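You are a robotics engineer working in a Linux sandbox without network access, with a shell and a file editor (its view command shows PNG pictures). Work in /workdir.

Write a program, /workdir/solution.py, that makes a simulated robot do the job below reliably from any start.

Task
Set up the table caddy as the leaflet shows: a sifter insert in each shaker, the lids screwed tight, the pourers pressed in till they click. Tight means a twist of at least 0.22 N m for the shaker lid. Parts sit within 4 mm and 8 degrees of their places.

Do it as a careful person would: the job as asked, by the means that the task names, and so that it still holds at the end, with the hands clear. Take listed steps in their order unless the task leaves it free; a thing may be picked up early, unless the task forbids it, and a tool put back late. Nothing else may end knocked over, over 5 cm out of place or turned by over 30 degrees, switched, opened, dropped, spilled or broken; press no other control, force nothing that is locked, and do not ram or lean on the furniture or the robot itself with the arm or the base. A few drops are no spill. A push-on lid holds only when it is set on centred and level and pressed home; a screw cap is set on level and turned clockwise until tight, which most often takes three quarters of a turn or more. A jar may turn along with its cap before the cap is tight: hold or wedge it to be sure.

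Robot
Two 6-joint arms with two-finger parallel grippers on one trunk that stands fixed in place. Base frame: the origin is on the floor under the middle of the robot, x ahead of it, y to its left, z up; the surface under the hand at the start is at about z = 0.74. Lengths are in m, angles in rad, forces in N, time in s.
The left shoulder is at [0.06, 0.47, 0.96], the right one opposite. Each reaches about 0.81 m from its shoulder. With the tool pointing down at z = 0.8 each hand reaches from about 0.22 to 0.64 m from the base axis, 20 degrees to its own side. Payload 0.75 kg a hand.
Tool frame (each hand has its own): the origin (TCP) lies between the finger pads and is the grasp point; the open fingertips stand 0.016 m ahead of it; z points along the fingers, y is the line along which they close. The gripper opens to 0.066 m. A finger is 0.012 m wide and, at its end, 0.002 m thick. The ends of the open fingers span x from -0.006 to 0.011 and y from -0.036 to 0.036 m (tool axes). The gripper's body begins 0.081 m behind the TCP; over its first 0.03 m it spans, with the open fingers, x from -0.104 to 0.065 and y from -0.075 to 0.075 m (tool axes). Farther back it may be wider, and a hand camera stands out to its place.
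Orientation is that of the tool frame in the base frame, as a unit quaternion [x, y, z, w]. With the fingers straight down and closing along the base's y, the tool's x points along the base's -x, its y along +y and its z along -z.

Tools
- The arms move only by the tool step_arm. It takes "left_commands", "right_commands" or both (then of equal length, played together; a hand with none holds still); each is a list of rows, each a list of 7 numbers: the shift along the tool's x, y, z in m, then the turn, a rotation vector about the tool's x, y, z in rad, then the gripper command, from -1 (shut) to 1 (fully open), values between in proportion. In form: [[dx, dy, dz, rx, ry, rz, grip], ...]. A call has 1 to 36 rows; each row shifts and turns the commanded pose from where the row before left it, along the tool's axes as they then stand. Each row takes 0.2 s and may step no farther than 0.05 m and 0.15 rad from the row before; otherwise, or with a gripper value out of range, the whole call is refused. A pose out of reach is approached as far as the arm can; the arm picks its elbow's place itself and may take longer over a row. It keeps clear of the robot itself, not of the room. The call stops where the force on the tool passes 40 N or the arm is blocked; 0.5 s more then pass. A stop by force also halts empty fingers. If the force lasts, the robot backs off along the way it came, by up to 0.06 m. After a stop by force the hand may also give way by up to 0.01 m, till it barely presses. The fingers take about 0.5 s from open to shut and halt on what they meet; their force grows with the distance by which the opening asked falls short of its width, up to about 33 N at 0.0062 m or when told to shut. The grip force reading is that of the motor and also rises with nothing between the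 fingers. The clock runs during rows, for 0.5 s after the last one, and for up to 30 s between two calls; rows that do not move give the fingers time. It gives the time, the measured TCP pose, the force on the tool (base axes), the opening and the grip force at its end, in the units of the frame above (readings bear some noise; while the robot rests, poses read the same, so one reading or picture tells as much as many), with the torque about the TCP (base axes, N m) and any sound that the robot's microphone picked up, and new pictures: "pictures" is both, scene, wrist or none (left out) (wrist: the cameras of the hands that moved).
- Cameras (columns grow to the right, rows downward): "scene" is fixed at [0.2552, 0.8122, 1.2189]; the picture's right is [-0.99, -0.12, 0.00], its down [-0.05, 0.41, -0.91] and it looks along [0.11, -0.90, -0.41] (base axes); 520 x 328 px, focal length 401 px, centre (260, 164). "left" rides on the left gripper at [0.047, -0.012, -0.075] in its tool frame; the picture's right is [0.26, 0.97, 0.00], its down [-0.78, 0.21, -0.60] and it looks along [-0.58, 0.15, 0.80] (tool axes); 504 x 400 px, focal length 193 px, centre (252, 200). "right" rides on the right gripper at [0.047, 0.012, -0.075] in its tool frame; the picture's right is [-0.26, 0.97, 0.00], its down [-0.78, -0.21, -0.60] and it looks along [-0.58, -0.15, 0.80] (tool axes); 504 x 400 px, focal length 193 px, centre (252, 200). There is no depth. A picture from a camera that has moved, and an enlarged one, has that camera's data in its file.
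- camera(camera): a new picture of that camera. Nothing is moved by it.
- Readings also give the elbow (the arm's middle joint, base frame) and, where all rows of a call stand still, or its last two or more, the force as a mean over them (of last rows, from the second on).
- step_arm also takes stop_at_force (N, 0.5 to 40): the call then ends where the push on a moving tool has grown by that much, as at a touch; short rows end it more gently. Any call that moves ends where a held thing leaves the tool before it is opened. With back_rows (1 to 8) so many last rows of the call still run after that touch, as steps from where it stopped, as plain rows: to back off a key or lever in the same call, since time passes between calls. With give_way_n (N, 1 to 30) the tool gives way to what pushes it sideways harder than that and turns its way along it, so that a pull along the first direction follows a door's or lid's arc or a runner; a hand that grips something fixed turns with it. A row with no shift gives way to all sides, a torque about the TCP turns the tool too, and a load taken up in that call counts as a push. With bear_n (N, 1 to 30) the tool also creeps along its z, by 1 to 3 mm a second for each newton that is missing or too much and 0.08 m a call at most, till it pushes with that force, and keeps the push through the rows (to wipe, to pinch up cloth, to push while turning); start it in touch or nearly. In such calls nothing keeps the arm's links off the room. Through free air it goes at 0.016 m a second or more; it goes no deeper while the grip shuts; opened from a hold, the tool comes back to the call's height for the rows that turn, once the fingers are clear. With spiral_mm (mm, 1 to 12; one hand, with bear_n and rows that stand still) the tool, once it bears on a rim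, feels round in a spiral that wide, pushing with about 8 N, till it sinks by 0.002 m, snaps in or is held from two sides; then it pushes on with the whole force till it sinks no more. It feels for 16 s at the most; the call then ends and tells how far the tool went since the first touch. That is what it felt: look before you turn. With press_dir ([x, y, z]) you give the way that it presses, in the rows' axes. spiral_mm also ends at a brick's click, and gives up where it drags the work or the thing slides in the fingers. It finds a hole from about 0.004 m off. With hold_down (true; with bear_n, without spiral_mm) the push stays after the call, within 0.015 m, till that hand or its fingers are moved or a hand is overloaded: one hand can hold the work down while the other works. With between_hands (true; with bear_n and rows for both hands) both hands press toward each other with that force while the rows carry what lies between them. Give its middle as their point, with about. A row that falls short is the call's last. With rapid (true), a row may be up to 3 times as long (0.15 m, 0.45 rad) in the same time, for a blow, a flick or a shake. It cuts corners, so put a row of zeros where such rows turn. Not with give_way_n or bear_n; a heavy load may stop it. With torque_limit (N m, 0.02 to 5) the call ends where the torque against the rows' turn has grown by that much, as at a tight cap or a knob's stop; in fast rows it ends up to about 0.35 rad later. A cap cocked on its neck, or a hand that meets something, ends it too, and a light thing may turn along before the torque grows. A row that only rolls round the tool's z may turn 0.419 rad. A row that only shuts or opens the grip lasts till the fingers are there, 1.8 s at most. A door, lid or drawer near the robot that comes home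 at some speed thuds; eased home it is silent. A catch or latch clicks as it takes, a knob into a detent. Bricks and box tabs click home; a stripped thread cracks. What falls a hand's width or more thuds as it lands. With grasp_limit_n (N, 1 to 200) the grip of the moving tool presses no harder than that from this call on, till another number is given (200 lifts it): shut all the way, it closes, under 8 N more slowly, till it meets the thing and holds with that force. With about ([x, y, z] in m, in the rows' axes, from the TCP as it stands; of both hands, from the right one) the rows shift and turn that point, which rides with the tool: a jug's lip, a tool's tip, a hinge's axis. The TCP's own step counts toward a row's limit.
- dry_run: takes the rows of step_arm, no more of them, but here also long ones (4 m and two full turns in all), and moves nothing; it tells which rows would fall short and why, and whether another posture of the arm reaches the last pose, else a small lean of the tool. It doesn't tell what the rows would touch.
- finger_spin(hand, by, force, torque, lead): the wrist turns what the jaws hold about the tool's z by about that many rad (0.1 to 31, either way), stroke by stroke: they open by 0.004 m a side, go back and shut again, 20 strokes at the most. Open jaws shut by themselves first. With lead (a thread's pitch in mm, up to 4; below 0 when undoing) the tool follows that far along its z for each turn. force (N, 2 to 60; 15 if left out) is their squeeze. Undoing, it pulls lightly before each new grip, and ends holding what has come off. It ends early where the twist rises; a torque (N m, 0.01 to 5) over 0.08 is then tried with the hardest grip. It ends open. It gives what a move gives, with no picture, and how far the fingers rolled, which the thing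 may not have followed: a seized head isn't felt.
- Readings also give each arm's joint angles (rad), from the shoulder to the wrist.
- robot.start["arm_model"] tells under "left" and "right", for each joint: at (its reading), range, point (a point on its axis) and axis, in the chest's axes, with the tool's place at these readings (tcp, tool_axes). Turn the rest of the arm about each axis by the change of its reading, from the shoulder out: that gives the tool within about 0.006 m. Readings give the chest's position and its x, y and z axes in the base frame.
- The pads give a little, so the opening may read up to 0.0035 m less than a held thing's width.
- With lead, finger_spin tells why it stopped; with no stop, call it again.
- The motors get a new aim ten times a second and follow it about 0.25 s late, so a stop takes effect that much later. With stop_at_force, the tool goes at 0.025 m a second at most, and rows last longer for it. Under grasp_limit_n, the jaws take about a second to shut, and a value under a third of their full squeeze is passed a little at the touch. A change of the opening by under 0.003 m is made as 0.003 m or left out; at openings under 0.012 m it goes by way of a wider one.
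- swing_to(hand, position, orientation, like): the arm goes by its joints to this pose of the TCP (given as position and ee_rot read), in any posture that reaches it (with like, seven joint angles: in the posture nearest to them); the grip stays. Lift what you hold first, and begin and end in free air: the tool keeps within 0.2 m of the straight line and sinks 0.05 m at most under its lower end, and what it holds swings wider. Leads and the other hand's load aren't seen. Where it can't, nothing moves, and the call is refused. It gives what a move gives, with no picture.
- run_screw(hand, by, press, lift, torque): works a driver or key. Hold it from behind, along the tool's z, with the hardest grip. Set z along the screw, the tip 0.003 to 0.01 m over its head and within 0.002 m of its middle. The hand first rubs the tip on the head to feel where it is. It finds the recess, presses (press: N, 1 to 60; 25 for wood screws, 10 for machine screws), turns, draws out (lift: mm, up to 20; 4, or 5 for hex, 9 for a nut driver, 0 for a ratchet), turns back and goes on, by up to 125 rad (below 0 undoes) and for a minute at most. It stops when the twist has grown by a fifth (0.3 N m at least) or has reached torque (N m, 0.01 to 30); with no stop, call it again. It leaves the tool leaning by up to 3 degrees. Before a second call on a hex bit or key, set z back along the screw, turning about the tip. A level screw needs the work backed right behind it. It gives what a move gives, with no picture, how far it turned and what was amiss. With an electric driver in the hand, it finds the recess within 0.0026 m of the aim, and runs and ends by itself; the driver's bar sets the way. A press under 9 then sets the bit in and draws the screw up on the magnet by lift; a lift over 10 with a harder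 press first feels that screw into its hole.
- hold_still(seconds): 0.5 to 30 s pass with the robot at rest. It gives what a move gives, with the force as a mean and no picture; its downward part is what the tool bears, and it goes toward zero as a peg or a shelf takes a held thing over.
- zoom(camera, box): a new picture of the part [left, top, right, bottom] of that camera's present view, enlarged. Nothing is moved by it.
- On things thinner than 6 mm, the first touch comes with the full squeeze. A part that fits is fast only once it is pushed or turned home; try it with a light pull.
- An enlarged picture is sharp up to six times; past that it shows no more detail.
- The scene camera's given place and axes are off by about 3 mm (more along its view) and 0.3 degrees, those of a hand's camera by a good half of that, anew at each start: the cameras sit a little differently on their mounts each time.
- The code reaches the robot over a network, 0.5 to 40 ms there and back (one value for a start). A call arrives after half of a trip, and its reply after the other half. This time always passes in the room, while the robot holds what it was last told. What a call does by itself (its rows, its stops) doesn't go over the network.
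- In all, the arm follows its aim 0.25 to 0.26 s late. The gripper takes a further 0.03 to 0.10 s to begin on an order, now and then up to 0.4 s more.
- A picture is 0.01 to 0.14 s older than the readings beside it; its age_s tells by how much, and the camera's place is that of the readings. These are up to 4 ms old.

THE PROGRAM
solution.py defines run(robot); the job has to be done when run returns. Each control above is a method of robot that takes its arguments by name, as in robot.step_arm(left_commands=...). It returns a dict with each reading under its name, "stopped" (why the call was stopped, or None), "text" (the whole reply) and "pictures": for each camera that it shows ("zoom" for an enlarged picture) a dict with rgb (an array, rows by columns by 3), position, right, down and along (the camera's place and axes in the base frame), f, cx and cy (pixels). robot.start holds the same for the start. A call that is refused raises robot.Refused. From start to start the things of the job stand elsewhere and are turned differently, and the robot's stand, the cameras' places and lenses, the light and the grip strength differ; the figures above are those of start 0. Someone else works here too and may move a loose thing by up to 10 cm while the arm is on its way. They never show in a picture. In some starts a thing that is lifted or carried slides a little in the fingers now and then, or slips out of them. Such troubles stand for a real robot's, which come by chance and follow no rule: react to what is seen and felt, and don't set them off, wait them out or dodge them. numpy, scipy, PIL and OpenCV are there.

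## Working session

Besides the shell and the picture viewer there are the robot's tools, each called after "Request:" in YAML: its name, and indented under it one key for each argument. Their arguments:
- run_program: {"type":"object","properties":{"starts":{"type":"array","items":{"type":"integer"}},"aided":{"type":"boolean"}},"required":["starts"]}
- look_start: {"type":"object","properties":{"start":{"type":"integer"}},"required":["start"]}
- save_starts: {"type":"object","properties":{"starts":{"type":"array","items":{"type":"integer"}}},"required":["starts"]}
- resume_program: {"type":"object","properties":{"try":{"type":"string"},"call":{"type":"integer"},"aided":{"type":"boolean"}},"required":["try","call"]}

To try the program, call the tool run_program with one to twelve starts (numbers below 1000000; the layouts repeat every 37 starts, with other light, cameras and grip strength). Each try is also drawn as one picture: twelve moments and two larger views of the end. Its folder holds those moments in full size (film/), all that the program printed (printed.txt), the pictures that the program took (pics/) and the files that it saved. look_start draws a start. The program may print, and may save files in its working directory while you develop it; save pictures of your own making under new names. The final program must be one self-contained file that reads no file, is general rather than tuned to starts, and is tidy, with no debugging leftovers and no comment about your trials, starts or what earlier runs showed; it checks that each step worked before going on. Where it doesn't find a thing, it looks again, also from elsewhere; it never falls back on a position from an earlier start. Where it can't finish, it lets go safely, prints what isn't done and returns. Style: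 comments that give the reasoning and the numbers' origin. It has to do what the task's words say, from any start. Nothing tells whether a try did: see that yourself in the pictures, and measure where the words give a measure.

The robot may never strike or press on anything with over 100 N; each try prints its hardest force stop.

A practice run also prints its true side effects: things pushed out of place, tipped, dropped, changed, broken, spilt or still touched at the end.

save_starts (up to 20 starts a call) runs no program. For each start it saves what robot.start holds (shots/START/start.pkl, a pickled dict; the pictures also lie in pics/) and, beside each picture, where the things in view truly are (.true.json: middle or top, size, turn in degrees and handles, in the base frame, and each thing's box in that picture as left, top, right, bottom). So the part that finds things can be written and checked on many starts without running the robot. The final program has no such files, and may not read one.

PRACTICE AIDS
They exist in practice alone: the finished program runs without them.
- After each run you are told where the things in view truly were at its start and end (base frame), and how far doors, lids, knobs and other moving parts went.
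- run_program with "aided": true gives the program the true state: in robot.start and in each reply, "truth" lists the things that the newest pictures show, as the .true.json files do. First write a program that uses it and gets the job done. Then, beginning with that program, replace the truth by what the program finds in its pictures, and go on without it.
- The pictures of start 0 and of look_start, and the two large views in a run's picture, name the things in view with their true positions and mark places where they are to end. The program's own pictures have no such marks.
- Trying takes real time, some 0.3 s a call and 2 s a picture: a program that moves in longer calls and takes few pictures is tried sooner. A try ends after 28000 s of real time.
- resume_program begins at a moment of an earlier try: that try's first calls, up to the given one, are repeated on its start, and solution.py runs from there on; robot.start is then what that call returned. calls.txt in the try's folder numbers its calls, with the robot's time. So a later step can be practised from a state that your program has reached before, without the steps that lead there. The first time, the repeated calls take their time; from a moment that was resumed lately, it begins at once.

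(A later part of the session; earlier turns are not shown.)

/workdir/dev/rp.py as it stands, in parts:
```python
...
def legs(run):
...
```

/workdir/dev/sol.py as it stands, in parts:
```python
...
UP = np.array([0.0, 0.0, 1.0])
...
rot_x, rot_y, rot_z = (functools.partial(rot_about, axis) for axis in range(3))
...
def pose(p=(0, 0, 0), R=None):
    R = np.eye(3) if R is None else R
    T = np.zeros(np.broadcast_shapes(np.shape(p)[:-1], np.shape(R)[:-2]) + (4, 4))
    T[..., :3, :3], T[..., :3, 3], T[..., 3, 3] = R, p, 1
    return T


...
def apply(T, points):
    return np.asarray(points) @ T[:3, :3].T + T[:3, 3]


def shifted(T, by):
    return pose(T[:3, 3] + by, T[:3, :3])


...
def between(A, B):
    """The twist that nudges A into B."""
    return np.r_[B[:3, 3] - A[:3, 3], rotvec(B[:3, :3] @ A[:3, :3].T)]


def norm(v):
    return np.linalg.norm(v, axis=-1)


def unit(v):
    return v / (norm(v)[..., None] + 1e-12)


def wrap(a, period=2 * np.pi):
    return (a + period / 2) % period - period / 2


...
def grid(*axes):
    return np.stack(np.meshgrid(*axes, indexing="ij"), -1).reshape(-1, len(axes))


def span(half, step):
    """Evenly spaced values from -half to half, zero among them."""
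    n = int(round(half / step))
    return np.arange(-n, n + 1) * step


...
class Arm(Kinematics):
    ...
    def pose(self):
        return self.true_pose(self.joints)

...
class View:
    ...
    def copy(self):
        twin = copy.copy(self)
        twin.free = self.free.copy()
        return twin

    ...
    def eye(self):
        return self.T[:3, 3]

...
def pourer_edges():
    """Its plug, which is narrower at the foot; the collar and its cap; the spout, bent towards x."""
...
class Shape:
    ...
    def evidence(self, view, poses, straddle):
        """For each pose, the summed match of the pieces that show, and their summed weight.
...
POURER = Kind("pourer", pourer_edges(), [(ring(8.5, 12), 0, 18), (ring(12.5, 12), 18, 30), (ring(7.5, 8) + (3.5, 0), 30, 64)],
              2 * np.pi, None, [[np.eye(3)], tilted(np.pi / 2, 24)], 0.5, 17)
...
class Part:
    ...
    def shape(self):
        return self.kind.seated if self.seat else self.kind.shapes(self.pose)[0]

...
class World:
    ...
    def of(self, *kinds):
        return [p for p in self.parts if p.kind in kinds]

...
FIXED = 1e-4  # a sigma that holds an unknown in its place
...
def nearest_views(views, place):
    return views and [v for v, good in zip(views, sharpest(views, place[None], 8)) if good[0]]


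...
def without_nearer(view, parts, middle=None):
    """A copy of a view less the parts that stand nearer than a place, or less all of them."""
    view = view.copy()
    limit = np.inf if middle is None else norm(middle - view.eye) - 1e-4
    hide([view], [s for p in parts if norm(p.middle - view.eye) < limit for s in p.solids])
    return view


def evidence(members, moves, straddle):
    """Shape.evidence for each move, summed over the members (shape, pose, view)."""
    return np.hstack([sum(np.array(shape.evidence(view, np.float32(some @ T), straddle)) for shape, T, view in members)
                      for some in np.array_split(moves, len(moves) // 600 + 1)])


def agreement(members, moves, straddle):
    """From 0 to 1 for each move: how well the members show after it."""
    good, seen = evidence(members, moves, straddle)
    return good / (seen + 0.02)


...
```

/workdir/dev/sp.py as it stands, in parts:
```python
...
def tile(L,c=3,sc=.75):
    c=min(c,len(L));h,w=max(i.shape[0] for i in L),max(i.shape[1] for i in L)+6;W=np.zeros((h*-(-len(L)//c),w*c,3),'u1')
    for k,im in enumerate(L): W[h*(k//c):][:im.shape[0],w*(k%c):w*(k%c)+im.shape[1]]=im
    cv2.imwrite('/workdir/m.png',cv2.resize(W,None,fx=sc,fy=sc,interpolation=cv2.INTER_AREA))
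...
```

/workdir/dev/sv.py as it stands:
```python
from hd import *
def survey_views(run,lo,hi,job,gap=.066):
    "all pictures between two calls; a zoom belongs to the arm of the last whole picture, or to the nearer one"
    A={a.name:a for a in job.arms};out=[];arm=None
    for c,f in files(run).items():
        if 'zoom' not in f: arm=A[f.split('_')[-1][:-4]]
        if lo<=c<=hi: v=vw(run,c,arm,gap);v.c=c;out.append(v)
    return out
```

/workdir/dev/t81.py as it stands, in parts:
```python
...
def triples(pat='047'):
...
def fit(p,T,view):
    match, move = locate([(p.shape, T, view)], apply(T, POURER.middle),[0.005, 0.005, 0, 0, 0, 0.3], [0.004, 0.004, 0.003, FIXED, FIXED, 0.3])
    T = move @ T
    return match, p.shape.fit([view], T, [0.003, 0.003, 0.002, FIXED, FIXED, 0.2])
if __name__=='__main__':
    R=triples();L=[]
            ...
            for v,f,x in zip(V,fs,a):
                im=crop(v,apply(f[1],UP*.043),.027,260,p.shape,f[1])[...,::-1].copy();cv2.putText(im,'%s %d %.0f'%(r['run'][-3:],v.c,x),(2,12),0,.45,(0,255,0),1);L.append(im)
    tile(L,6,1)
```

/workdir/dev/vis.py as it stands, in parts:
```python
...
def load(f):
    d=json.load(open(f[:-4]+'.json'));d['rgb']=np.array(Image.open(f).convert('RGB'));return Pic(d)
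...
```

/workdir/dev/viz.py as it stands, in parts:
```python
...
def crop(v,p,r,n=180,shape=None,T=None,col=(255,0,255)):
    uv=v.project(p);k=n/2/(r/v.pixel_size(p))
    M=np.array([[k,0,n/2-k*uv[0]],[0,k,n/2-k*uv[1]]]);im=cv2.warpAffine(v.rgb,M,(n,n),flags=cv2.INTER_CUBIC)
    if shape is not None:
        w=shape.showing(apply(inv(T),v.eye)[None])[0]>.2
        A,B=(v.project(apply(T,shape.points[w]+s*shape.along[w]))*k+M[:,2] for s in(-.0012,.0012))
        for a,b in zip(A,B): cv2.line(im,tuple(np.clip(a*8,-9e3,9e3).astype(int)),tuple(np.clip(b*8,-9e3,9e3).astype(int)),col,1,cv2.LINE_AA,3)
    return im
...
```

View /workdir/m.png

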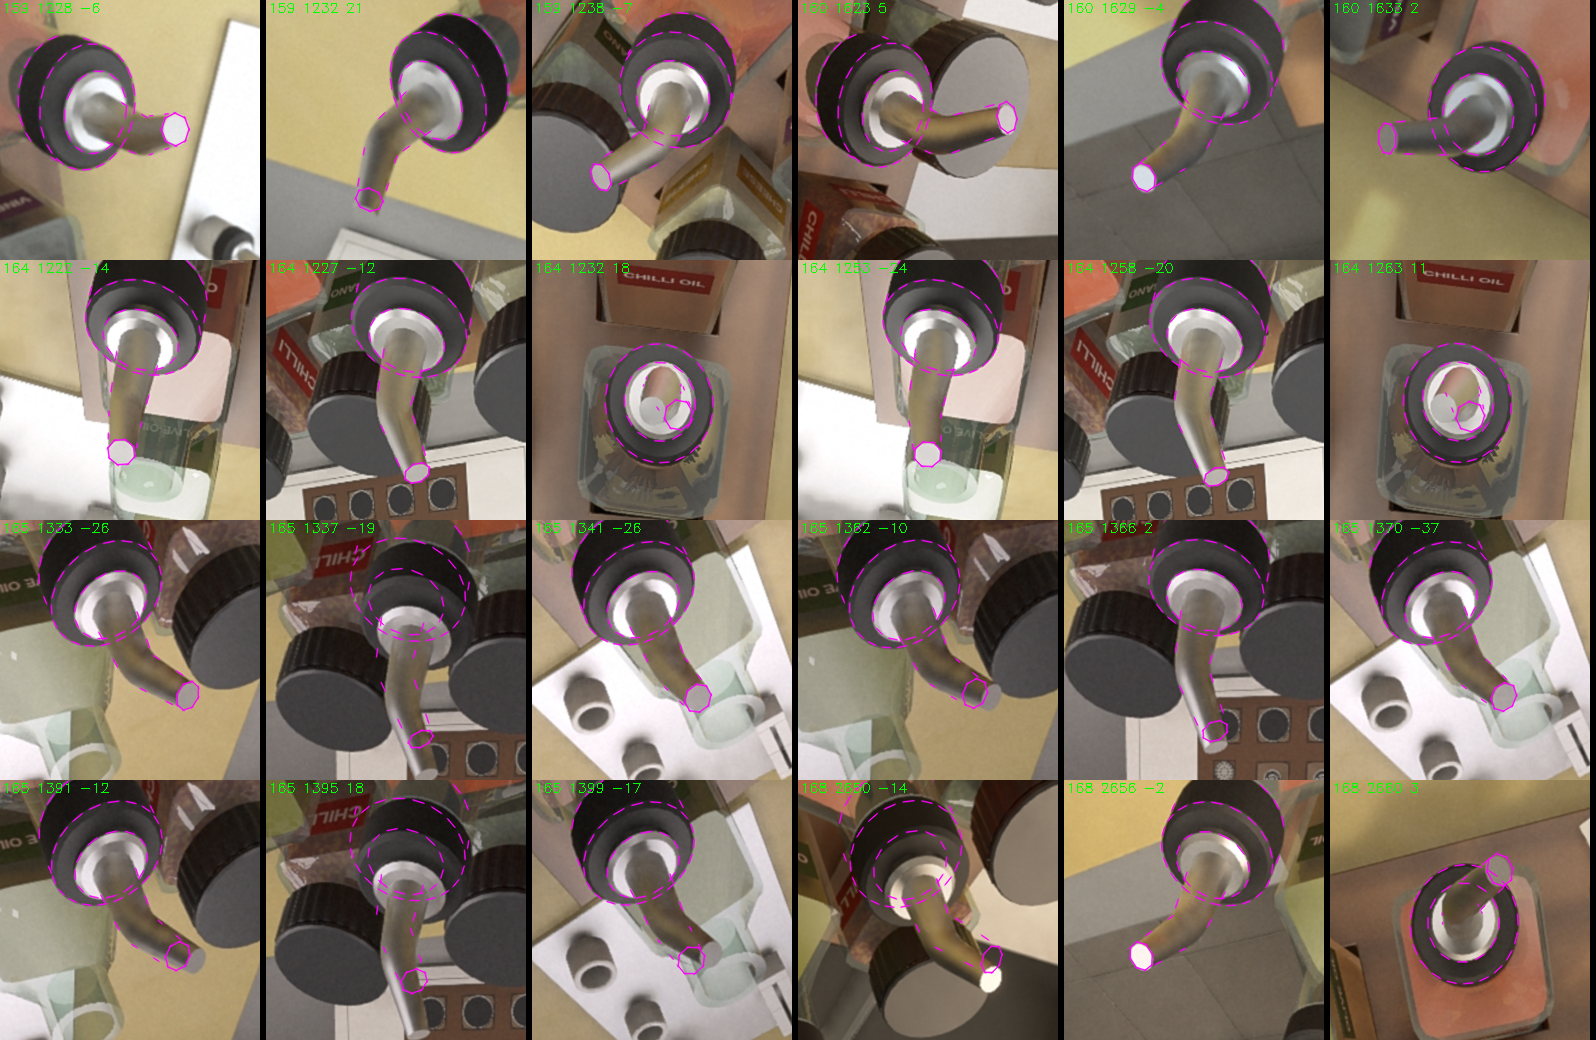

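```bash
cd /workdir/dev && export OMP_NUM_THREADS=1 OPENBLAS_NUM_THREADS=1 && ls ../runs/047_start165 ../runs/047_start165/film | head -40; cat > t84.py <<'E'
from t81 import *
R=[r for r in triples()]
E=pourer_edges()
def collar(k): return Shape([(*e[:6],e[6]*(k if e[5]=='steel' else 1)) for e in E if 17<e[0][2]<31])
def spout(k,z=32): return Shape([(*e[:6],e[6]*(k if e[0][2]>61.5 and not e[4].any() else 1)) for e in E if e[0][2]>z])
def place(C,T,v,st,pen):
    z=unit(apply(T,UP*.028)-v.eye);x=unit(np.cross(z,UP));sh=grid(span(.006,.001),span(.006,.001))@np.array([x,np.cross(z,x)])
    s=agreement([(C,T,v)],pose(sh),st)/(1+pen*norm(sh/.004)**2)
    return C.fit([v],shifted(T,sh[s.argmax()]),[.002,.002,.002,FIXED,FIXED,FIXED],(.001,.001))
def measure(p,V,C,S,st=.001,pen=.025,ss=.001):
    Ts=[place(C,p.pose,v,st,pen) for v in V];turns=span(np.pi,.03)
    g,s=sum(evidence([(S,np.eye(4),v)],T@pose(R=rot_z(turns)),ss) for v,T in zip(V,Ts));votes=g/(s+.02);k=votes.argmax()
    fs=[p.shape.fit([v],T@pose(R=rot_z(turns[k])),[.001,.001,.001,FIXED,FIXED,.1],(.001,.001)) for v,T in zip(V,Ts)]
    return np.degrees(turns[k]),np.degrees([wrap(between(p.pose@pose(R=rot_z(turns[k])),f)[5])+turns[k] for f in fs]),votes[k]-votes[abs(wrap(turns-turns[k]))>.3].max(),fs,[norm((T-p.pose)[:3,3]) for T in Ts]
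for r in R: r['W2']=[without_nearer(v,r['W'].parts,r['p'].middle) for v in r['V']]
if __name__=='__main__':
  for kc,ks,z,ss in itertools.product((3,),(1,2,4),(32,48),(.0007,.001,.0015)):
    C,S=collar(kc),spout(ks,z);M=[measure(r['p'],r['W2'],C,S,ss=ss) for r in R];A=np.array([m[1] for m in M]);d=abs(A-np.median(A,1)[:,None])
    print(kc,ks,z,ss,'ptp',np.percentile(np.ptp(A,axis=1),[50,75,90,100]).round(1),'n>6:',(d>6).sum(),'margin',np.percentile([m[2] for m in M],[0,5,25,50]).round(3),'vote-fit',np.percentile([abs(m[0]-np.median(m[1])) for m in M],[50,90,100]).round(1),'shift',np.percentile([m[4] for m in M],[50,90,100]).round(4))
  for r,m in zip(R,[measure(r['p'],r['W2'],collar(3),spout(2,48)) for r in R]): print(r['run'][-3:],r['c'],r['name'],r['miss'],round(m[0]),m[1].round(),round(m[2],2))
E
python3 t84.py
```

```text
../runs/047_start165:
calls.txt
ck
film
film.png
log.txt
pics
printed.txt
solution.py

../runs/047_start165/film:
00_0s.png
01_44s.png
02_102s.png
03_170s.png
04_266s.png
05_405s.png
06_625s.png
07_775s.png
08_956s.png
09_1178s.png
10_1529s.png
11_1863s.png
3 1 32 0.0007 ptp [1.9 2.5 3.  7.7] n>6: 1 margin [0.041 0.097 0.151 0.2  ] vote-fit [1.8 3.1 4. ] shift [0.002 0.002 0.009]
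3 1 32 0.001 ptp [2.1 2.6 3.4 6.9] n>6: 0 margin [0.024 0.064 0.127 0.15 ] vote-fit [2.7 5.2 5.7] shift [0.002 0.002 0.009]
3 1 32 0.0015 ptp [ 2.4  3.   4.  10.6] n>6: 1 margin [0.005 0.016 0.051 0.08 ] vote-fit [4.6 8.  8.8] shift [0.002 0.002 0.009]
3 1 48 0.0007 ptp [2.1 2.6 3.2 7.7] n>6: 1 margin [0.06  0.161 0.205 0.272] vote-fit [1.8 3.  4. ] shift [0.002 0.002 0.009]
3 1 48 0.001 ptp [2.2 2.7 3.4 6.6] n>6: 0 margin [0.051 0.107 0.172 0.221] vote-fit [2.8 4.8 5.7] shift [0.002 0.002 0.009]
3 1 48 0.0015 ptp [ 2.5  3.3  4.5 10. ] n>6: 2 margin [0.001 0.022 0.06  0.109] vote-fit [4.9 7.7 8.8] shift [0.002 0.002 0.009]
3 2 32 0.0007 ptp [1.9 2.5 3.  7.7] n>6: 1 margin [0.072 0.136 0.209 0.247] vote-fit [1.6 3.  4. ] shift [0.002 0.002 0.009]
3 2 32 0.001 ptp [2.1 2.7 3.4 6.6] n>6: 0 margin [0.051 0.111 0.166 0.204] vote-fit [2.6 4.7 5.7] shift [0.002 0.002 0.009]
3 2 32 0.0015 ptp [2.4 3.  3.7 6.9] n>6: 0 margin [0.009 0.02  0.06  0.106] vote-fit [4.7 8.  8.8] shift [0.002 0.002 0.009]
3 2 48 0.0007 ptp [2.  2.6 3.1 7.7] n>6: 1 margin [0.092 0.193 0.26  0.311] vote-fit [1.6 3.  3.6] shift [0.002 0.002 0.009]
3 2 48 0.001 ptp [2.2 2.7 3.4 6.6] n>6: 0 margin [0.07  0.155 0.218 0.27 ] vote-fit [2.8 4.8 5.7] shift [0.002 0.002 0.009]
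3 2 48 0.0015 ptp [ 2.5  3.2  4.5 10. ] n>6: 2 margin [0.007 0.035 0.083 0.132] vote-fit [4.2 7.5 8.8] shift [0.002 0.002 0.009]
3 4 32 0.0007 ptp [2.  2.6 3.1 7.7] n>6: 1 margin [0.095 0.176 0.259 0.306] vote-fit [1.2 2.8 3.4] shift [0.002 0.002 0.009]
3 4 32 0.001 ptp [2.1 2.7 3.5 6.6] n>6: 0 margin [0.061 0.137 0.21  0.262] vote-fit [2.6 4.8 5.7] shift [0.002 0.002 0.009]
3 4 32 0.0015 ptp [2.4 3.  3.9 6.9] n>6: 0 margin [0.027 0.053 0.082 0.129] vote-fit [4.7 7.7 8.4] shift [0.002 0.002 0.009]
3 4 48 0.0007 ptp [2.  2.5 3.  5.7] n>6: 0 margin [0.116 0.193 0.3   0.363] vote-fit [1.4 3.  3.6] shift [0.002 0.002 0.009]
3 4 48 0.001 ptp [2.1 2.7 3.4 6.6] n>6: 0 margin [0.079 0.169 0.254 0.314] vote-fit [2.6 4.8 5.7] shift [0.002 0.002 0.009]
3 4 48 0.0015 ptp [2.4 3.  3.9 7.1] n>6: 0 margin [0.024 0.038 0.093 0.151] vote-fit [4.3 7.7 9.2] shift [0.002 0.002 0.009]
159 1163 olive oil 1.116 -5 [-1. -4. -2.] 0.16
159 1209 chilli oil 174.7 175 [181. 180. 178.] 0.07
159 1238 chilli oil 146.4 -5 [-6. -7. -7.] 0.18
159 1265 chilli oil 115.3 -5 [-3. -4. -4.] 0.32
159 1296 chilli oil 82.18 -5 [-2. -2. -1.] 0.3
159 1322 chilli oil 50.64 2 [-3. -0. -2.] 0.26
159 1349 chilli oil 17.97 2 [-1. -3. -0.] 0.28
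159 1376 chilli oil 1.382 -2 [-2. -3. -1.] 0.25
159 1422 vinegar 1.847 0 [-4. -5. -2.] 0.27
160 1604 chilli oil 7.452 -3 [-5. -9. -6.] 0.27
160 1633 chilli oil -4.045 3 [ 5. -2.  1.] 0.21
160 1662 chilli oil -1.521 -2 [-2. -6. -4.] 0.29
160 1710 vinegar 1.181 0 [-1. -4. -3.] 0.23
161 1221 olive oil -2.207 0 [0. 2. 3.] 0.25
161 1278 chilli oil -5.815 5 [6. 4. 6.] 0.32
161 1303 chilli oil -0.9054 -2 [ 1. -1.  1.] 0.34
161 1348 vinegar 2.567 -9 [-3. -6. -3.] 0.4
163 1084 olive oil -2.336 0 [2. 2. 2.] 0.32
163 1130 chilli oil 7.658 -10 [ -8. -10.  -8.] 0.28
163 1157 chilli oil 1.54 -7 [-2. -4. -2.] 0.22
163 1203 vinegar 6.96 -10 [-7. -8. -8.] 0.23
163 1229 vinegar 1.163 -7 [-1. -3. -2.] 0.23
164 1201 vinegar -10.65 2 [-4. -2. -4.] 0.19
164 1232 vinegar -10.92 -17 [-15. -13. -16.] 0.16
164 1263 vinegar 10.73 -24 [-25. -23. -25.] 0.09
164 1294 vinegar 11.12 -17 [-15. -14. -16.] 0.08
164 1325 vinegar 4.981 0 [-4. -3. -5.] 0.15
164 1374 chilli oil 3.617 -10 [-6. -5. -8.] 0.25
164 1403 chilli oil 2.126 2 [-3. -1. -4.] 0.22
164 1450 olive oil 5.636 -7 [-6. -4. -5.] 0.36
164 1476 olive oil 1.566 0 [-2. -1. -1.] 0.32
165 1206 vinegar -10.21 7 [10. 10. 10.] 0.27
165 1235 vinegar -1.062 -2 [0. 0. 1.] 0.31
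165 1283 chilli oil -11.86 -12 [-8. -8. -9.] 0.33
165 1312 chilli oil -8.485 -21 [-19. -19. -20.] 0.29
165 1341 chilli oil -12.7 -28 [-26. -27. -26.] 0.22
165 1370 chilli oil -9.939 -36 [-36. -37. -38.] 0.18
165 1399 chilli oil 4.941 -40 [-42. -40. -45.] 0.16
165 1448 olive oil 3.068 -2 [-3. -2. -2.] 0.3
165 1476 olive oil 0.4259 5 [-0.  0.  3.] 0.18
166 1208 olive oil -5.28 0 [5. 2. 4.] 0.32
166 1233 olive oil 2.569 2 [-1. -2. -2.] 0.34
166 1279 chilli oil -3.316 0 [5. 3. 5.] 0.29
166 1305 chilli oil -3.1 -2 [3. 1. 3.] 0.3
166 1331 chilli oil -0.9216 -5 [ 1. -2.  0.] 0.28
166 1377 vinegar -2.408 2 [2. 0. 3.] 0.38
167 1078 olive oil -2.374 2 [2. 4. 2.] 0.31
167 1124 chilli oil 1.554 -2 [-2. -3. -1.] 0.3
167 1168 vinegar -5.786 7 [10.  8. 10.] 0.24
167 1194 vinegar -5.193 9 [6. 3. 5.] 0.25
167 1220 vinegar -0.2657 5 [ 1. -0.  1.] 0.21
168 2610 olive oil -1.598 0 [3. 0. 0.] 0.31
168 2660 chilli oil -1.79 3 [ 4. -1.  2.] 0.25
169 1354 olive oil -2.936 9 [4. 5. 5.] 0.34
169 1400 chilli oil 3.64 -5 [-4. -6. -3.] 0.36
169 1429 chilli oil 1.507 3 [1. 0. 1.] 0.41
169 1475 vinegar -3.229 -3 [3. 0. 2.] 0.23
169 1501 vinegar -0.7095 -3 [ 0. -2. -1.] 0.28
170 1309 vinegar 1.1 3 [-1. -0. -1.] 0.3
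170 1360 chilli oil 1.457 -3 [-1.  1. -1.] 0.19
170 1406 olive oil 10.72 -7 [-11. -10. -10.] 0.21
170 1432 olive oil 1.024 3 [-0. -1.  3.] 0.29
```

```bash
cd /workdir && ls shots | sort -n | tr '\n' ' '; ls shots/0 shots/0/pics; python3 - <<'E'
import json,glob
for f in glob.glob('/workdir/shots/0/pics/*.true.json'):
    d=json.load(open(f));print(f,type(d));
    L=d if isinstance(d,list) else d.get('things',d)
    print([x for x in L if 'pourer' in str(x)][:1])
E
cat dev/t67.py | head -30
```

```text
0 1 2 3 4 5 6 7 8 9 10 11 12 13 14 15 16 17 18 19 20 21 22 23 24 25 26 27 28 29 30 31 32 33 34 35 36 shots/0:
pics
start.pkl

shots/0/pics:
000_left.json
000_left.png
000_left.true.json
000_right.json
000_right.png
000_right.true.json
000_scene.json
000_scene.png
000_scene.true.json
/workdir/shots/0/pics/000_scene.true.json <class 'dict'>
[]
/workdir/shots/0/pics/000_right.true.json <class 'dict'>
[]
/workdir/shots/0/pics/000_left.true.json <class 'dict'>
[]
from hd import *
def recs(s):
    run=f'045_start{s}';job=ck(run,9999);A={a.name:a for a in job.arms};R=pickle.load(open(f'/workdir/runs/{run}/rec.pkl','rb'));F=files(run)
    for r in R:
        c=max(k for k in F if k<=r['c']);r['v']=vw(run,c,A[r['arm']],r['gap']);r['run']=run
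    return R
def shape_of(r):
    if r['gap']>.03: return POURER.seated
    y=(inv(r['T'])@r['tool'])[:3,1];return POURER.seated.squeezed(y,min(r['gap']/.0242,.97))
def fit1(r,tilt=FIXED):
    T=r['T'];sh=shape_of(r);mid=apply(T,POURER.middle)
    m,move=locate([(sh,T,r['v'])],mid,[.005,.005,0,0,0,.3],[.004,.004,.003,tilt,tilt,.3]);T=move@T
    T=fit_edges([(sh,T,r['v'])],apply(T,POURER.middle),[.003,.003,.002,tilt,tilt,.2])@T
    return m,T
if __name__=='__main__':
  L=[]
  for s in sys.argv[1:]:
    for r in recs(s):
        m,T=fit1(r);d=np.degrees(between(r['T'],T)[5]);az=np.degrees(wrap(heading(T[:3,3]-r['v'].eye)-heading(T[:,0])))
        im=crop(r['v'],apply(T,UP*.044),.028,150,shape_of(r),T)[...,::-1].copy();cv2.putText(im,'%s %.0f az%.0f'%(r['tag'][:4],d,az),(2,12),0,.42,(0,160,0),1);L.append(im)
  tile(L,10,1)
```

```bash
cd /workdir/dev && export OMP_NUM_THREADS=1 OPENBLAS_NUM_THREADS=1 && cat > t85.py <<'E'
from t81 import *
E=pourer_edges()
def collar(k): return Shape([(*e[:6],e[6]*(k if e[5]=='steel' else 1)) for e in E if 17<e[0][2]<31])
def spout(k,z=32): return Shape([(*e[:6],e[6]*(k if e[0][2]>61.5 and not e[4].any() else 1)) for e in E if e[0][2]>z])
def place(C,T,v,st,pen,far=.006):
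    z=unit(apply(T,UP*.028)-v.eye);x=unit(np.cross(z,UP));sh=grid(span(far,.001),span(far,.001))@np.array([x,np.cross(z,x)])
    s=agreement([(C,T,v)],pose(sh),st)/(1+pen*norm(sh/.004)**2)
    return C.fit([v],shifted(T,sh[s.argmax()]),[.002,.002,.002,FIXED,FIXED,FIXED],(.001,.001))
def measure(T0,V,C,S,st=.001,pen=.025,ss=.0007):
    Ts=[place(C,T0,v,st,pen) for v in V];turns=span(np.pi,.03)
    g,s=sum(evidence([(S,np.eye(4),v)],T@pose(R=rot_z(turns)),ss) for v,T in zip(V,Ts));votes=g/(s+.02);k=votes.argmax()
    fs=[POURER.seated.fit([v],T@pose(R=rot_z(turns[k])),[.001,.001,.001,FIXED,FIXED,.1],(.001,.001)) for v,T in zip(V,Ts)]
    return np.degrees(turns[k]),np.degrees([wrap(between(T0@pose(R=rot_z(turns[k])),f)[5])+turns[k] for f in fs]),votes[k]-votes[abs(wrap(turns-turns[k]))>.3].max(),fs,votes[k],votes[abs(turns)<.15].max()
C,S=collar(3),spout(4,48);L=[]
for d in sorted(glob.glob('/workdir/runs/04[37]_*')):
    run=os.path.basename(d);SV=None
    for leg in legs(run):
        if leg['kind'] is not POURER or not .785<leg['p'][2]<.795: continue
        job=ck(run,leg['c']+1);W=job.world;p=min(W.of(POURER),key=lambda p:norm(p.middle-leg['p']));arm=[a for a in job.arms if a.name==leg['arm']][0]
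        cs=[e[0] for e in leg['ev'] if e[1]=='confirm'][:2]
        if len(cs)<2: continue
        V=[without_nearer(vw(run,c,arm,.0382),W.parts,p.middle) for c in cs]
        if SV is None: SV=survey_views(run,1,164 if '043' in run else 196,job);W0=ck(run,200).world
        p0=min(W0.of(POURER),key=lambda q:norm(q.middle-p.middle))
        m=measure(p.pose,V,C,S);s=measure(p.pose,[without_nearer(v,W0.parts,p0.middle) for v in nearest_views(SV,p.middle)],C,S)
        print(run[-3:],leg['c'],'close',round(m[0]),m[1].round(),'margin %.2f best %.2f usual %.2f'%(m[2],m[4],m[5]),'| survey',round(s[0]),round(np.median(s[1])),'margin %.2f'%s[2],'| logged',[e[2].split()[-1] for e in leg['ev'] if e[1]=='confirm'][:2])
        if abs(m[0])>12 or m[2]<.06:
            for v,f in zip(V,m[3]):
                im=crop(v,apply(f,UP*.043),.03,230,p.shape,f)[...,::-1].copy();cv2.putText(im,'%s %d %.0f'%(run[-3:],leg['c'],m[0]),(2,12),0,.45,(0,255,0),1);L.append(im)
tile(L[:24],6,1)
E
python3 t85.py
```

```text
147 1098 close 3 [1. 0.] margin 0.42 best 0.85 usual 0.85 | survey 3 1 margin 0.18 | logged ['-0.0]', '-0.1]']
147 1160 close 5 [2. 2.] margin 0.35 best 0.81 usual 0.81 | survey 2 1 margin 0.21 | logged ['1.7]', '0.4]']
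147 1197 close 2 [2. 3.] margin 0.25 best 0.62 usual 0.62 | survey 3 3 margin 0.29 | logged ['1.7]', '0.7]']
148 1041 close 5 [3. 3.] margin 0.37 best 0.86 usual 0.86 | survey 3 3 margin 0.05 | logged ['1.8]', '0.3]']
148 1076 close 2 [2. 3.] margin 0.35 best 0.83 usual 0.83 | survey 3 3 margin 0.17 | logged ['1.7]', '0.7]']
148 1086 close -9 [-5. -5.] margin 0.35 best 0.72 usual 0.71 | survey -3 -3 margin 0.22 | logged ['-3.7]', '-0.6]']
148 1120 close 0 [0. 0.] margin 0.40 best 0.86 usual 0.86 | survey 0 1 margin 0.17 | logged ['0.1]', '-0.0]']
149 949 close 3 [-1. -0.] margin 0.51 best 0.86 usual 0.86 | survey 0 -1 margin 0.17 | logged ['-1.0]', '-0.4]']
149 983 close -3 [-3. -2.] margin 0.24 best 0.67 usual 0.67 | survey -3 -2 margin 0.16 | logged ['-2.5]', '-0.8]']
149 1017 close -2 [-1.  0.] margin 0.33 best 0.79 usual 0.79 | survey -2 -1 margin 0.24 | logged ['-0.3]', '-1.2]']
150 1049 close -7 [-7. -6.] margin 0.01 best 0.63 usual 0.63 | survey -5 -4 margin 0.24 | logged ['-3.6]', '-1.5]']
150 1083 close -146 [-144. -144.] margin 0.02 best 0.61 usual 0.59 | survey -3 -2 margin 0.30 | logged ['-2.1]', '-1.3]']
150 1154 close -146 [-146. -144.] margin 0.04 best 0.63 usual 0.59 | survey -2 1 margin 0.22 | logged ['-0.3]', '0.1]']
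151 1718 close 7 [6. 6.] margin 0.01 best 0.61 usual 0.61 | survey 3 4 margin 0.18 | logged ['3.1]', '3.0]']
151 1733 close 9 [7. 8.] margin 0.25 best 0.70 usual 0.70 | survey 7 7 margin 0.13 | logged ['4.5]', '2.2]']
151 1785 close -17 [-12. -19.] margin 0.05 best 0.66 usual 0.52 | survey -64 -64 margin 0.05 | logged ['-3.9]', '106.8]']
151 1798 close -12 [-9. -9.] margin 0.03 best 0.57 usual 0.56 | survey -36 -36 margin 0.04 | logged ['-1.2]', '-0.8]']
151 1827 close -122 [-125. -122.] margin 0.15 best 0.75 usual 0.59 | survey 125 125 margin 0.02 | logged ['-1.5]', '0.3]']
151 2102 close -2 [0. 1.] margin 0.39 best 0.66 usual 0.66 | survey -151 -152 margin 0.01 | logged ['0.1]', '0.7]']
152 1007 close 9 [5. 4.] margin 0.35 best 0.79 usual 0.78 | survey 2 3 margin 0.36 | logged ['3.2]', '0.4]']
152 1074 close 0 [1. 1.] margin 0.17 best 0.83 usual 0.83 | survey -10 -7 margin 0.10 | logged ['2.2]', '-0.7]']
152 1110 close -2 [1. 1.] margin 0.29 best 0.80 usual 0.80 | survey -2 -1 margin 0.29 | logged ['1.1]', '0.1]']
153 1097 close 0 [2. 2.] margin 0.33 best 0.62 usual 0.62 | survey -2 -3 margin 0.21 | logged ['1.3]', '0.7]']
153 1132 close 5 [1. 2.] margin 0.32 best 0.85 usual 0.85 | survey 0 -1 margin 0.10 | logged ['0.9]', '0.5]']
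153 1167 close 5 [7. 7.] margin 0.64 best 0.86 usual 0.86 | survey 5 6 margin 0.04 | logged ['5.8]', '0.9]']
154 1015 close 146 [148. 145.] margin 0.03 best 0.56 usual 0.53 | survey -5 -4 margin 0.13 | logged ['-0.1]', '-0.2]']
154 1050 close -5 [-5. -4.] margin 0.18 best 0.72 usual 0.72 | survey -9 -6 margin 0.15 | logged ['-3.9]', '-0.7]']
154 1084 close 5 [3. 4.] margin 0.06 best 0.63 usual 0.63 | survey 3 3 margin 0.21 | logged ['2.2]', '1.1]']
155 1433 close -117 [-117. -112.] margin 0.05 best 0.62 usual 0.58 | survey 2 1 margin 0.24 | logged ['-0.2]', '-0.2]']
155 1467 close -91 [-92. -93.] margin 0.03 best 0.67 usual 0.63 | survey -2 -1 margin 0.20 | logged ['-1.2]', '-1.4]']
155 1525 close -3 [-4. -2.] margin 0.12 best 0.67 usual 0.67 | survey 0 -2 margin 0.13 | logged ['-2.1]', '0.3]']
156 1230 close 167 [168. 169.] margin 0.01 best 0.62 usual 0.61 | survey -2 -2 margin 0.21 | logged ['-0.2]', '-0.1]']
156 1267 close -9 [-10. -10.] margin 0.08 best 0.55 usual 0.52 | survey -10 -11 margin 0.13 | logged ['-7.6]', '-2.4]']
156 1301 close 7 [6. 7.] margin 0.06 best 0.69 usual 0.69 | survey 3 5 margin 0.20 | logged ['3.8]', '1.8]']
157 1076 close 5 [6. 5.] margin 0.06 best 0.68 usual 0.68 | survey 7 6 margin 0.15 | logged ['1.5]', '-0.5]']
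157 1112 close 5 [5. 5.] margin 0.42 best 0.87 usual 0.87 | survey 5 5 margin 0.11 | logged ['5.0]', '0.7]']
157 1147 close 15 [10. 17.] margin 0.11 best 0.58 usual 0.54 | survey 21 18 margin 0.06 | logged ['11.7]', '5.1]']
158 1054 close -3 [-7. -6.] margin 0.47 best 0.84 usual 0.84 | survey -156 -157 margin 0.04 | logged ['-6.0]', '-0.4]']
158 1116 close -14 [-11. -11.] margin 0.35 best 0.76 usual 0.69 | survey -10 -11 margin 0.01 | logged ['-7.1]', '-2.2]']
158 1184 close 0 [0. 1.] margin 0.42 best 0.86 usual 0.86 | survey 3 3 margin 0.17 | logged ['-0.2]', '0.4]']
159 1117 close 9 [6. 6.] margin 0.40 best 0.86 usual 0.86 | survey 5 5 margin 0.23 | logged ['5.3]', '0.6]']
159 1163 close 162 [163. 163.] margin 0.06 best 0.68 usual 0.15 | survey 160 160 margin 0.14 | logged ['-4.9]', '-3.4]']
159 1376 close 5 [8. 8.] margin 0.57 best 0.84 usual 0.84 | survey 7 7 margin 0.08 | logged ['6.8]', '1.1]']
160 1555 close -3 [-1.  0.] margin 0.17 best 0.70 usual 0.70 | survey 3 2 margin 0.14 | logged ['-0.1]', '1.5]']
160 1662 close -2 [-3. -0.] margin 0.15 best 0.69 usual 0.69 | survey -5 -3 margin 0.10 | logged ['-2.4]', '1.4]']
161 1144 close -2 [1. 0.] margin 0.08 best 0.67 usual 0.67 | survey -3 -3 margin 0.07 | logged ['1.3]', '1.2]']
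161 1169 close -101 [-102. -101.] margin 0.18 best 0.79 usual 0.61 | survey -7 -7 margin 0.00 | logged ['-2.8]', '-2.6]']
161 1221 close -9 [-6. -6.] margin 0.27 best 0.79 usual 0.76 | survey -3 -5 margin 0.16 | logged ['-4.3]', '-0.7]']
161 1303 close -5 [-2. -1.] margin 0.33 best 0.81 usual 0.81 | survey 0 1 margin 0.09 | logged ['-1.3]', '0.3]']
163 1004 close 2 [ 0. -0.] margin 0.41 best 0.86 usual 0.86 | survey -2 -2 margin 0.23 | logged ['-0.2]', '-0.1]']
163 1084 close -5 [-5. -4.] margin 0.25 best 0.72 usual 0.72 | survey -3 -5 margin 0.29 | logged ['-3.8]', '-0.4]']
163 1157 close -3 [-2. -2.] margin 0.29 best 0.69 usual 0.69 | survey 2 1 margin 0.30 | logged ['-1.7]', '0.2]']
164 1152 close 2 [2. 2.] margin 0.01 best 0.53 usual 0.53 | survey 2 3 margin 0.25 | logged ['1.6]', '-0.5]']
164 1325 close -2 [-4. -3.] margin 0.17 best 0.73 usual 0.73 | survey -5 -4 margin 0.14 | logged ['-3.1]', '-1.3]']
164 1403 close 7 [4. 5.] margin 0.10 best 0.67 usual 0.67 | survey 5 5 margin 0.22 | logged ['2.2]', '1.3]']
165 1158 close 2 [3. 1.] margin 0.08 best 0.63 usual 0.63 | survey 2 2 margin 0.22 | logged ['2.2]', '0.0]']
165 1235 close 0 [-3. -3.] margin 0.11 best 0.72 usual 0.72 | survey -3 -3 margin 0.15 | logged ['-2.4]', '-0.5]']
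165 1399 close 170 [170. 170.] margin 0.03 best 0.60 usual 0.57 | survey 2 2 margin 0.18 | logged ['2.2]', '1.6]']
166 1151 close 7 [9. 9.] margin 0.35 best 0.81 usual 0.81 | survey 3 4 margin 0.05 | logged ['7.5]', '1.4]']
166 1233 close 2 [4. 5.] margin 0.30 best 0.79 usual 0.79 | survey 3 3 margin 0.28 | logged ['3.2]', '0.6]']
166 1331 close 3 [5. 6.] margin 0.24 best 0.66 usual 0.66 | survey -41 -38 margin 0.03 | logged ['4.7]', '1.1]']
167 1001 close 2 [2. 2.] margin 0.38 best 0.84 usual 0.84 | survey 0 1 margin 0.27 | logged ['1.7]', '0.5]']
167 1078 close 5 [10.  9.] margin 0.33 best 0.76 usual 0.76 | survey 10 9 margin 0.12 | logged ['7.4]', '2.0]']
167 1124 close -2 [2. 2.] margin 0.28 best 0.69 usual 0.69 | survey 3 3 margin 0.20 | logged ['2.0]', '0.5]']
168 2561 close 2 [4. 4.] margin 0.31 best 0.83 usual 0.83 | survey 3 5 margin 0.06 | logged ['3.2]', '2.3]']
168 2610 close 3 [5. 6.] margin 0.06 best 0.61 usual 0.61 | survey 3 5 margin 0.17 | logged ['3.4]', '2.1]']
169 1276 close 0 [-2. -2.] margin 0.36 best 0.82 usual 0.82 | survey -2 -2 margin 0.27 | logged ['-1.7]', '-0.6]']
169 1354 close -3 [-0. -0.] margin 0.35 best 0.87 usual 0.87 | survey 0 0 margin 0.12 | logged ['0.2]', '0.2]']
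169 1429 close 3 [3. 3.] margin 0.37 best 0.74 usual 0.74 | survey 2 3 margin 0.26 | logged ['2.5]', '0.6]']
170 1262 close 5 [4. 4.] margin 0.14 best 0.72 usual 0.72 | survey 2 3 margin 0.28 | logged ['2.9]', '0.8]']
170 1309 close -3 [-3. -2.] margin 0.12 best 0.70 usual 0.70 | survey -2 -3 margin 0.16 | logged ['-1.7]', '0.0]']
170 1360 close 3 [3. 4.] margin 0.15 best 0.74 usual 0.74 | survey -2 1 margin 0.13 | logged ['2.6]', '0.9]']
```

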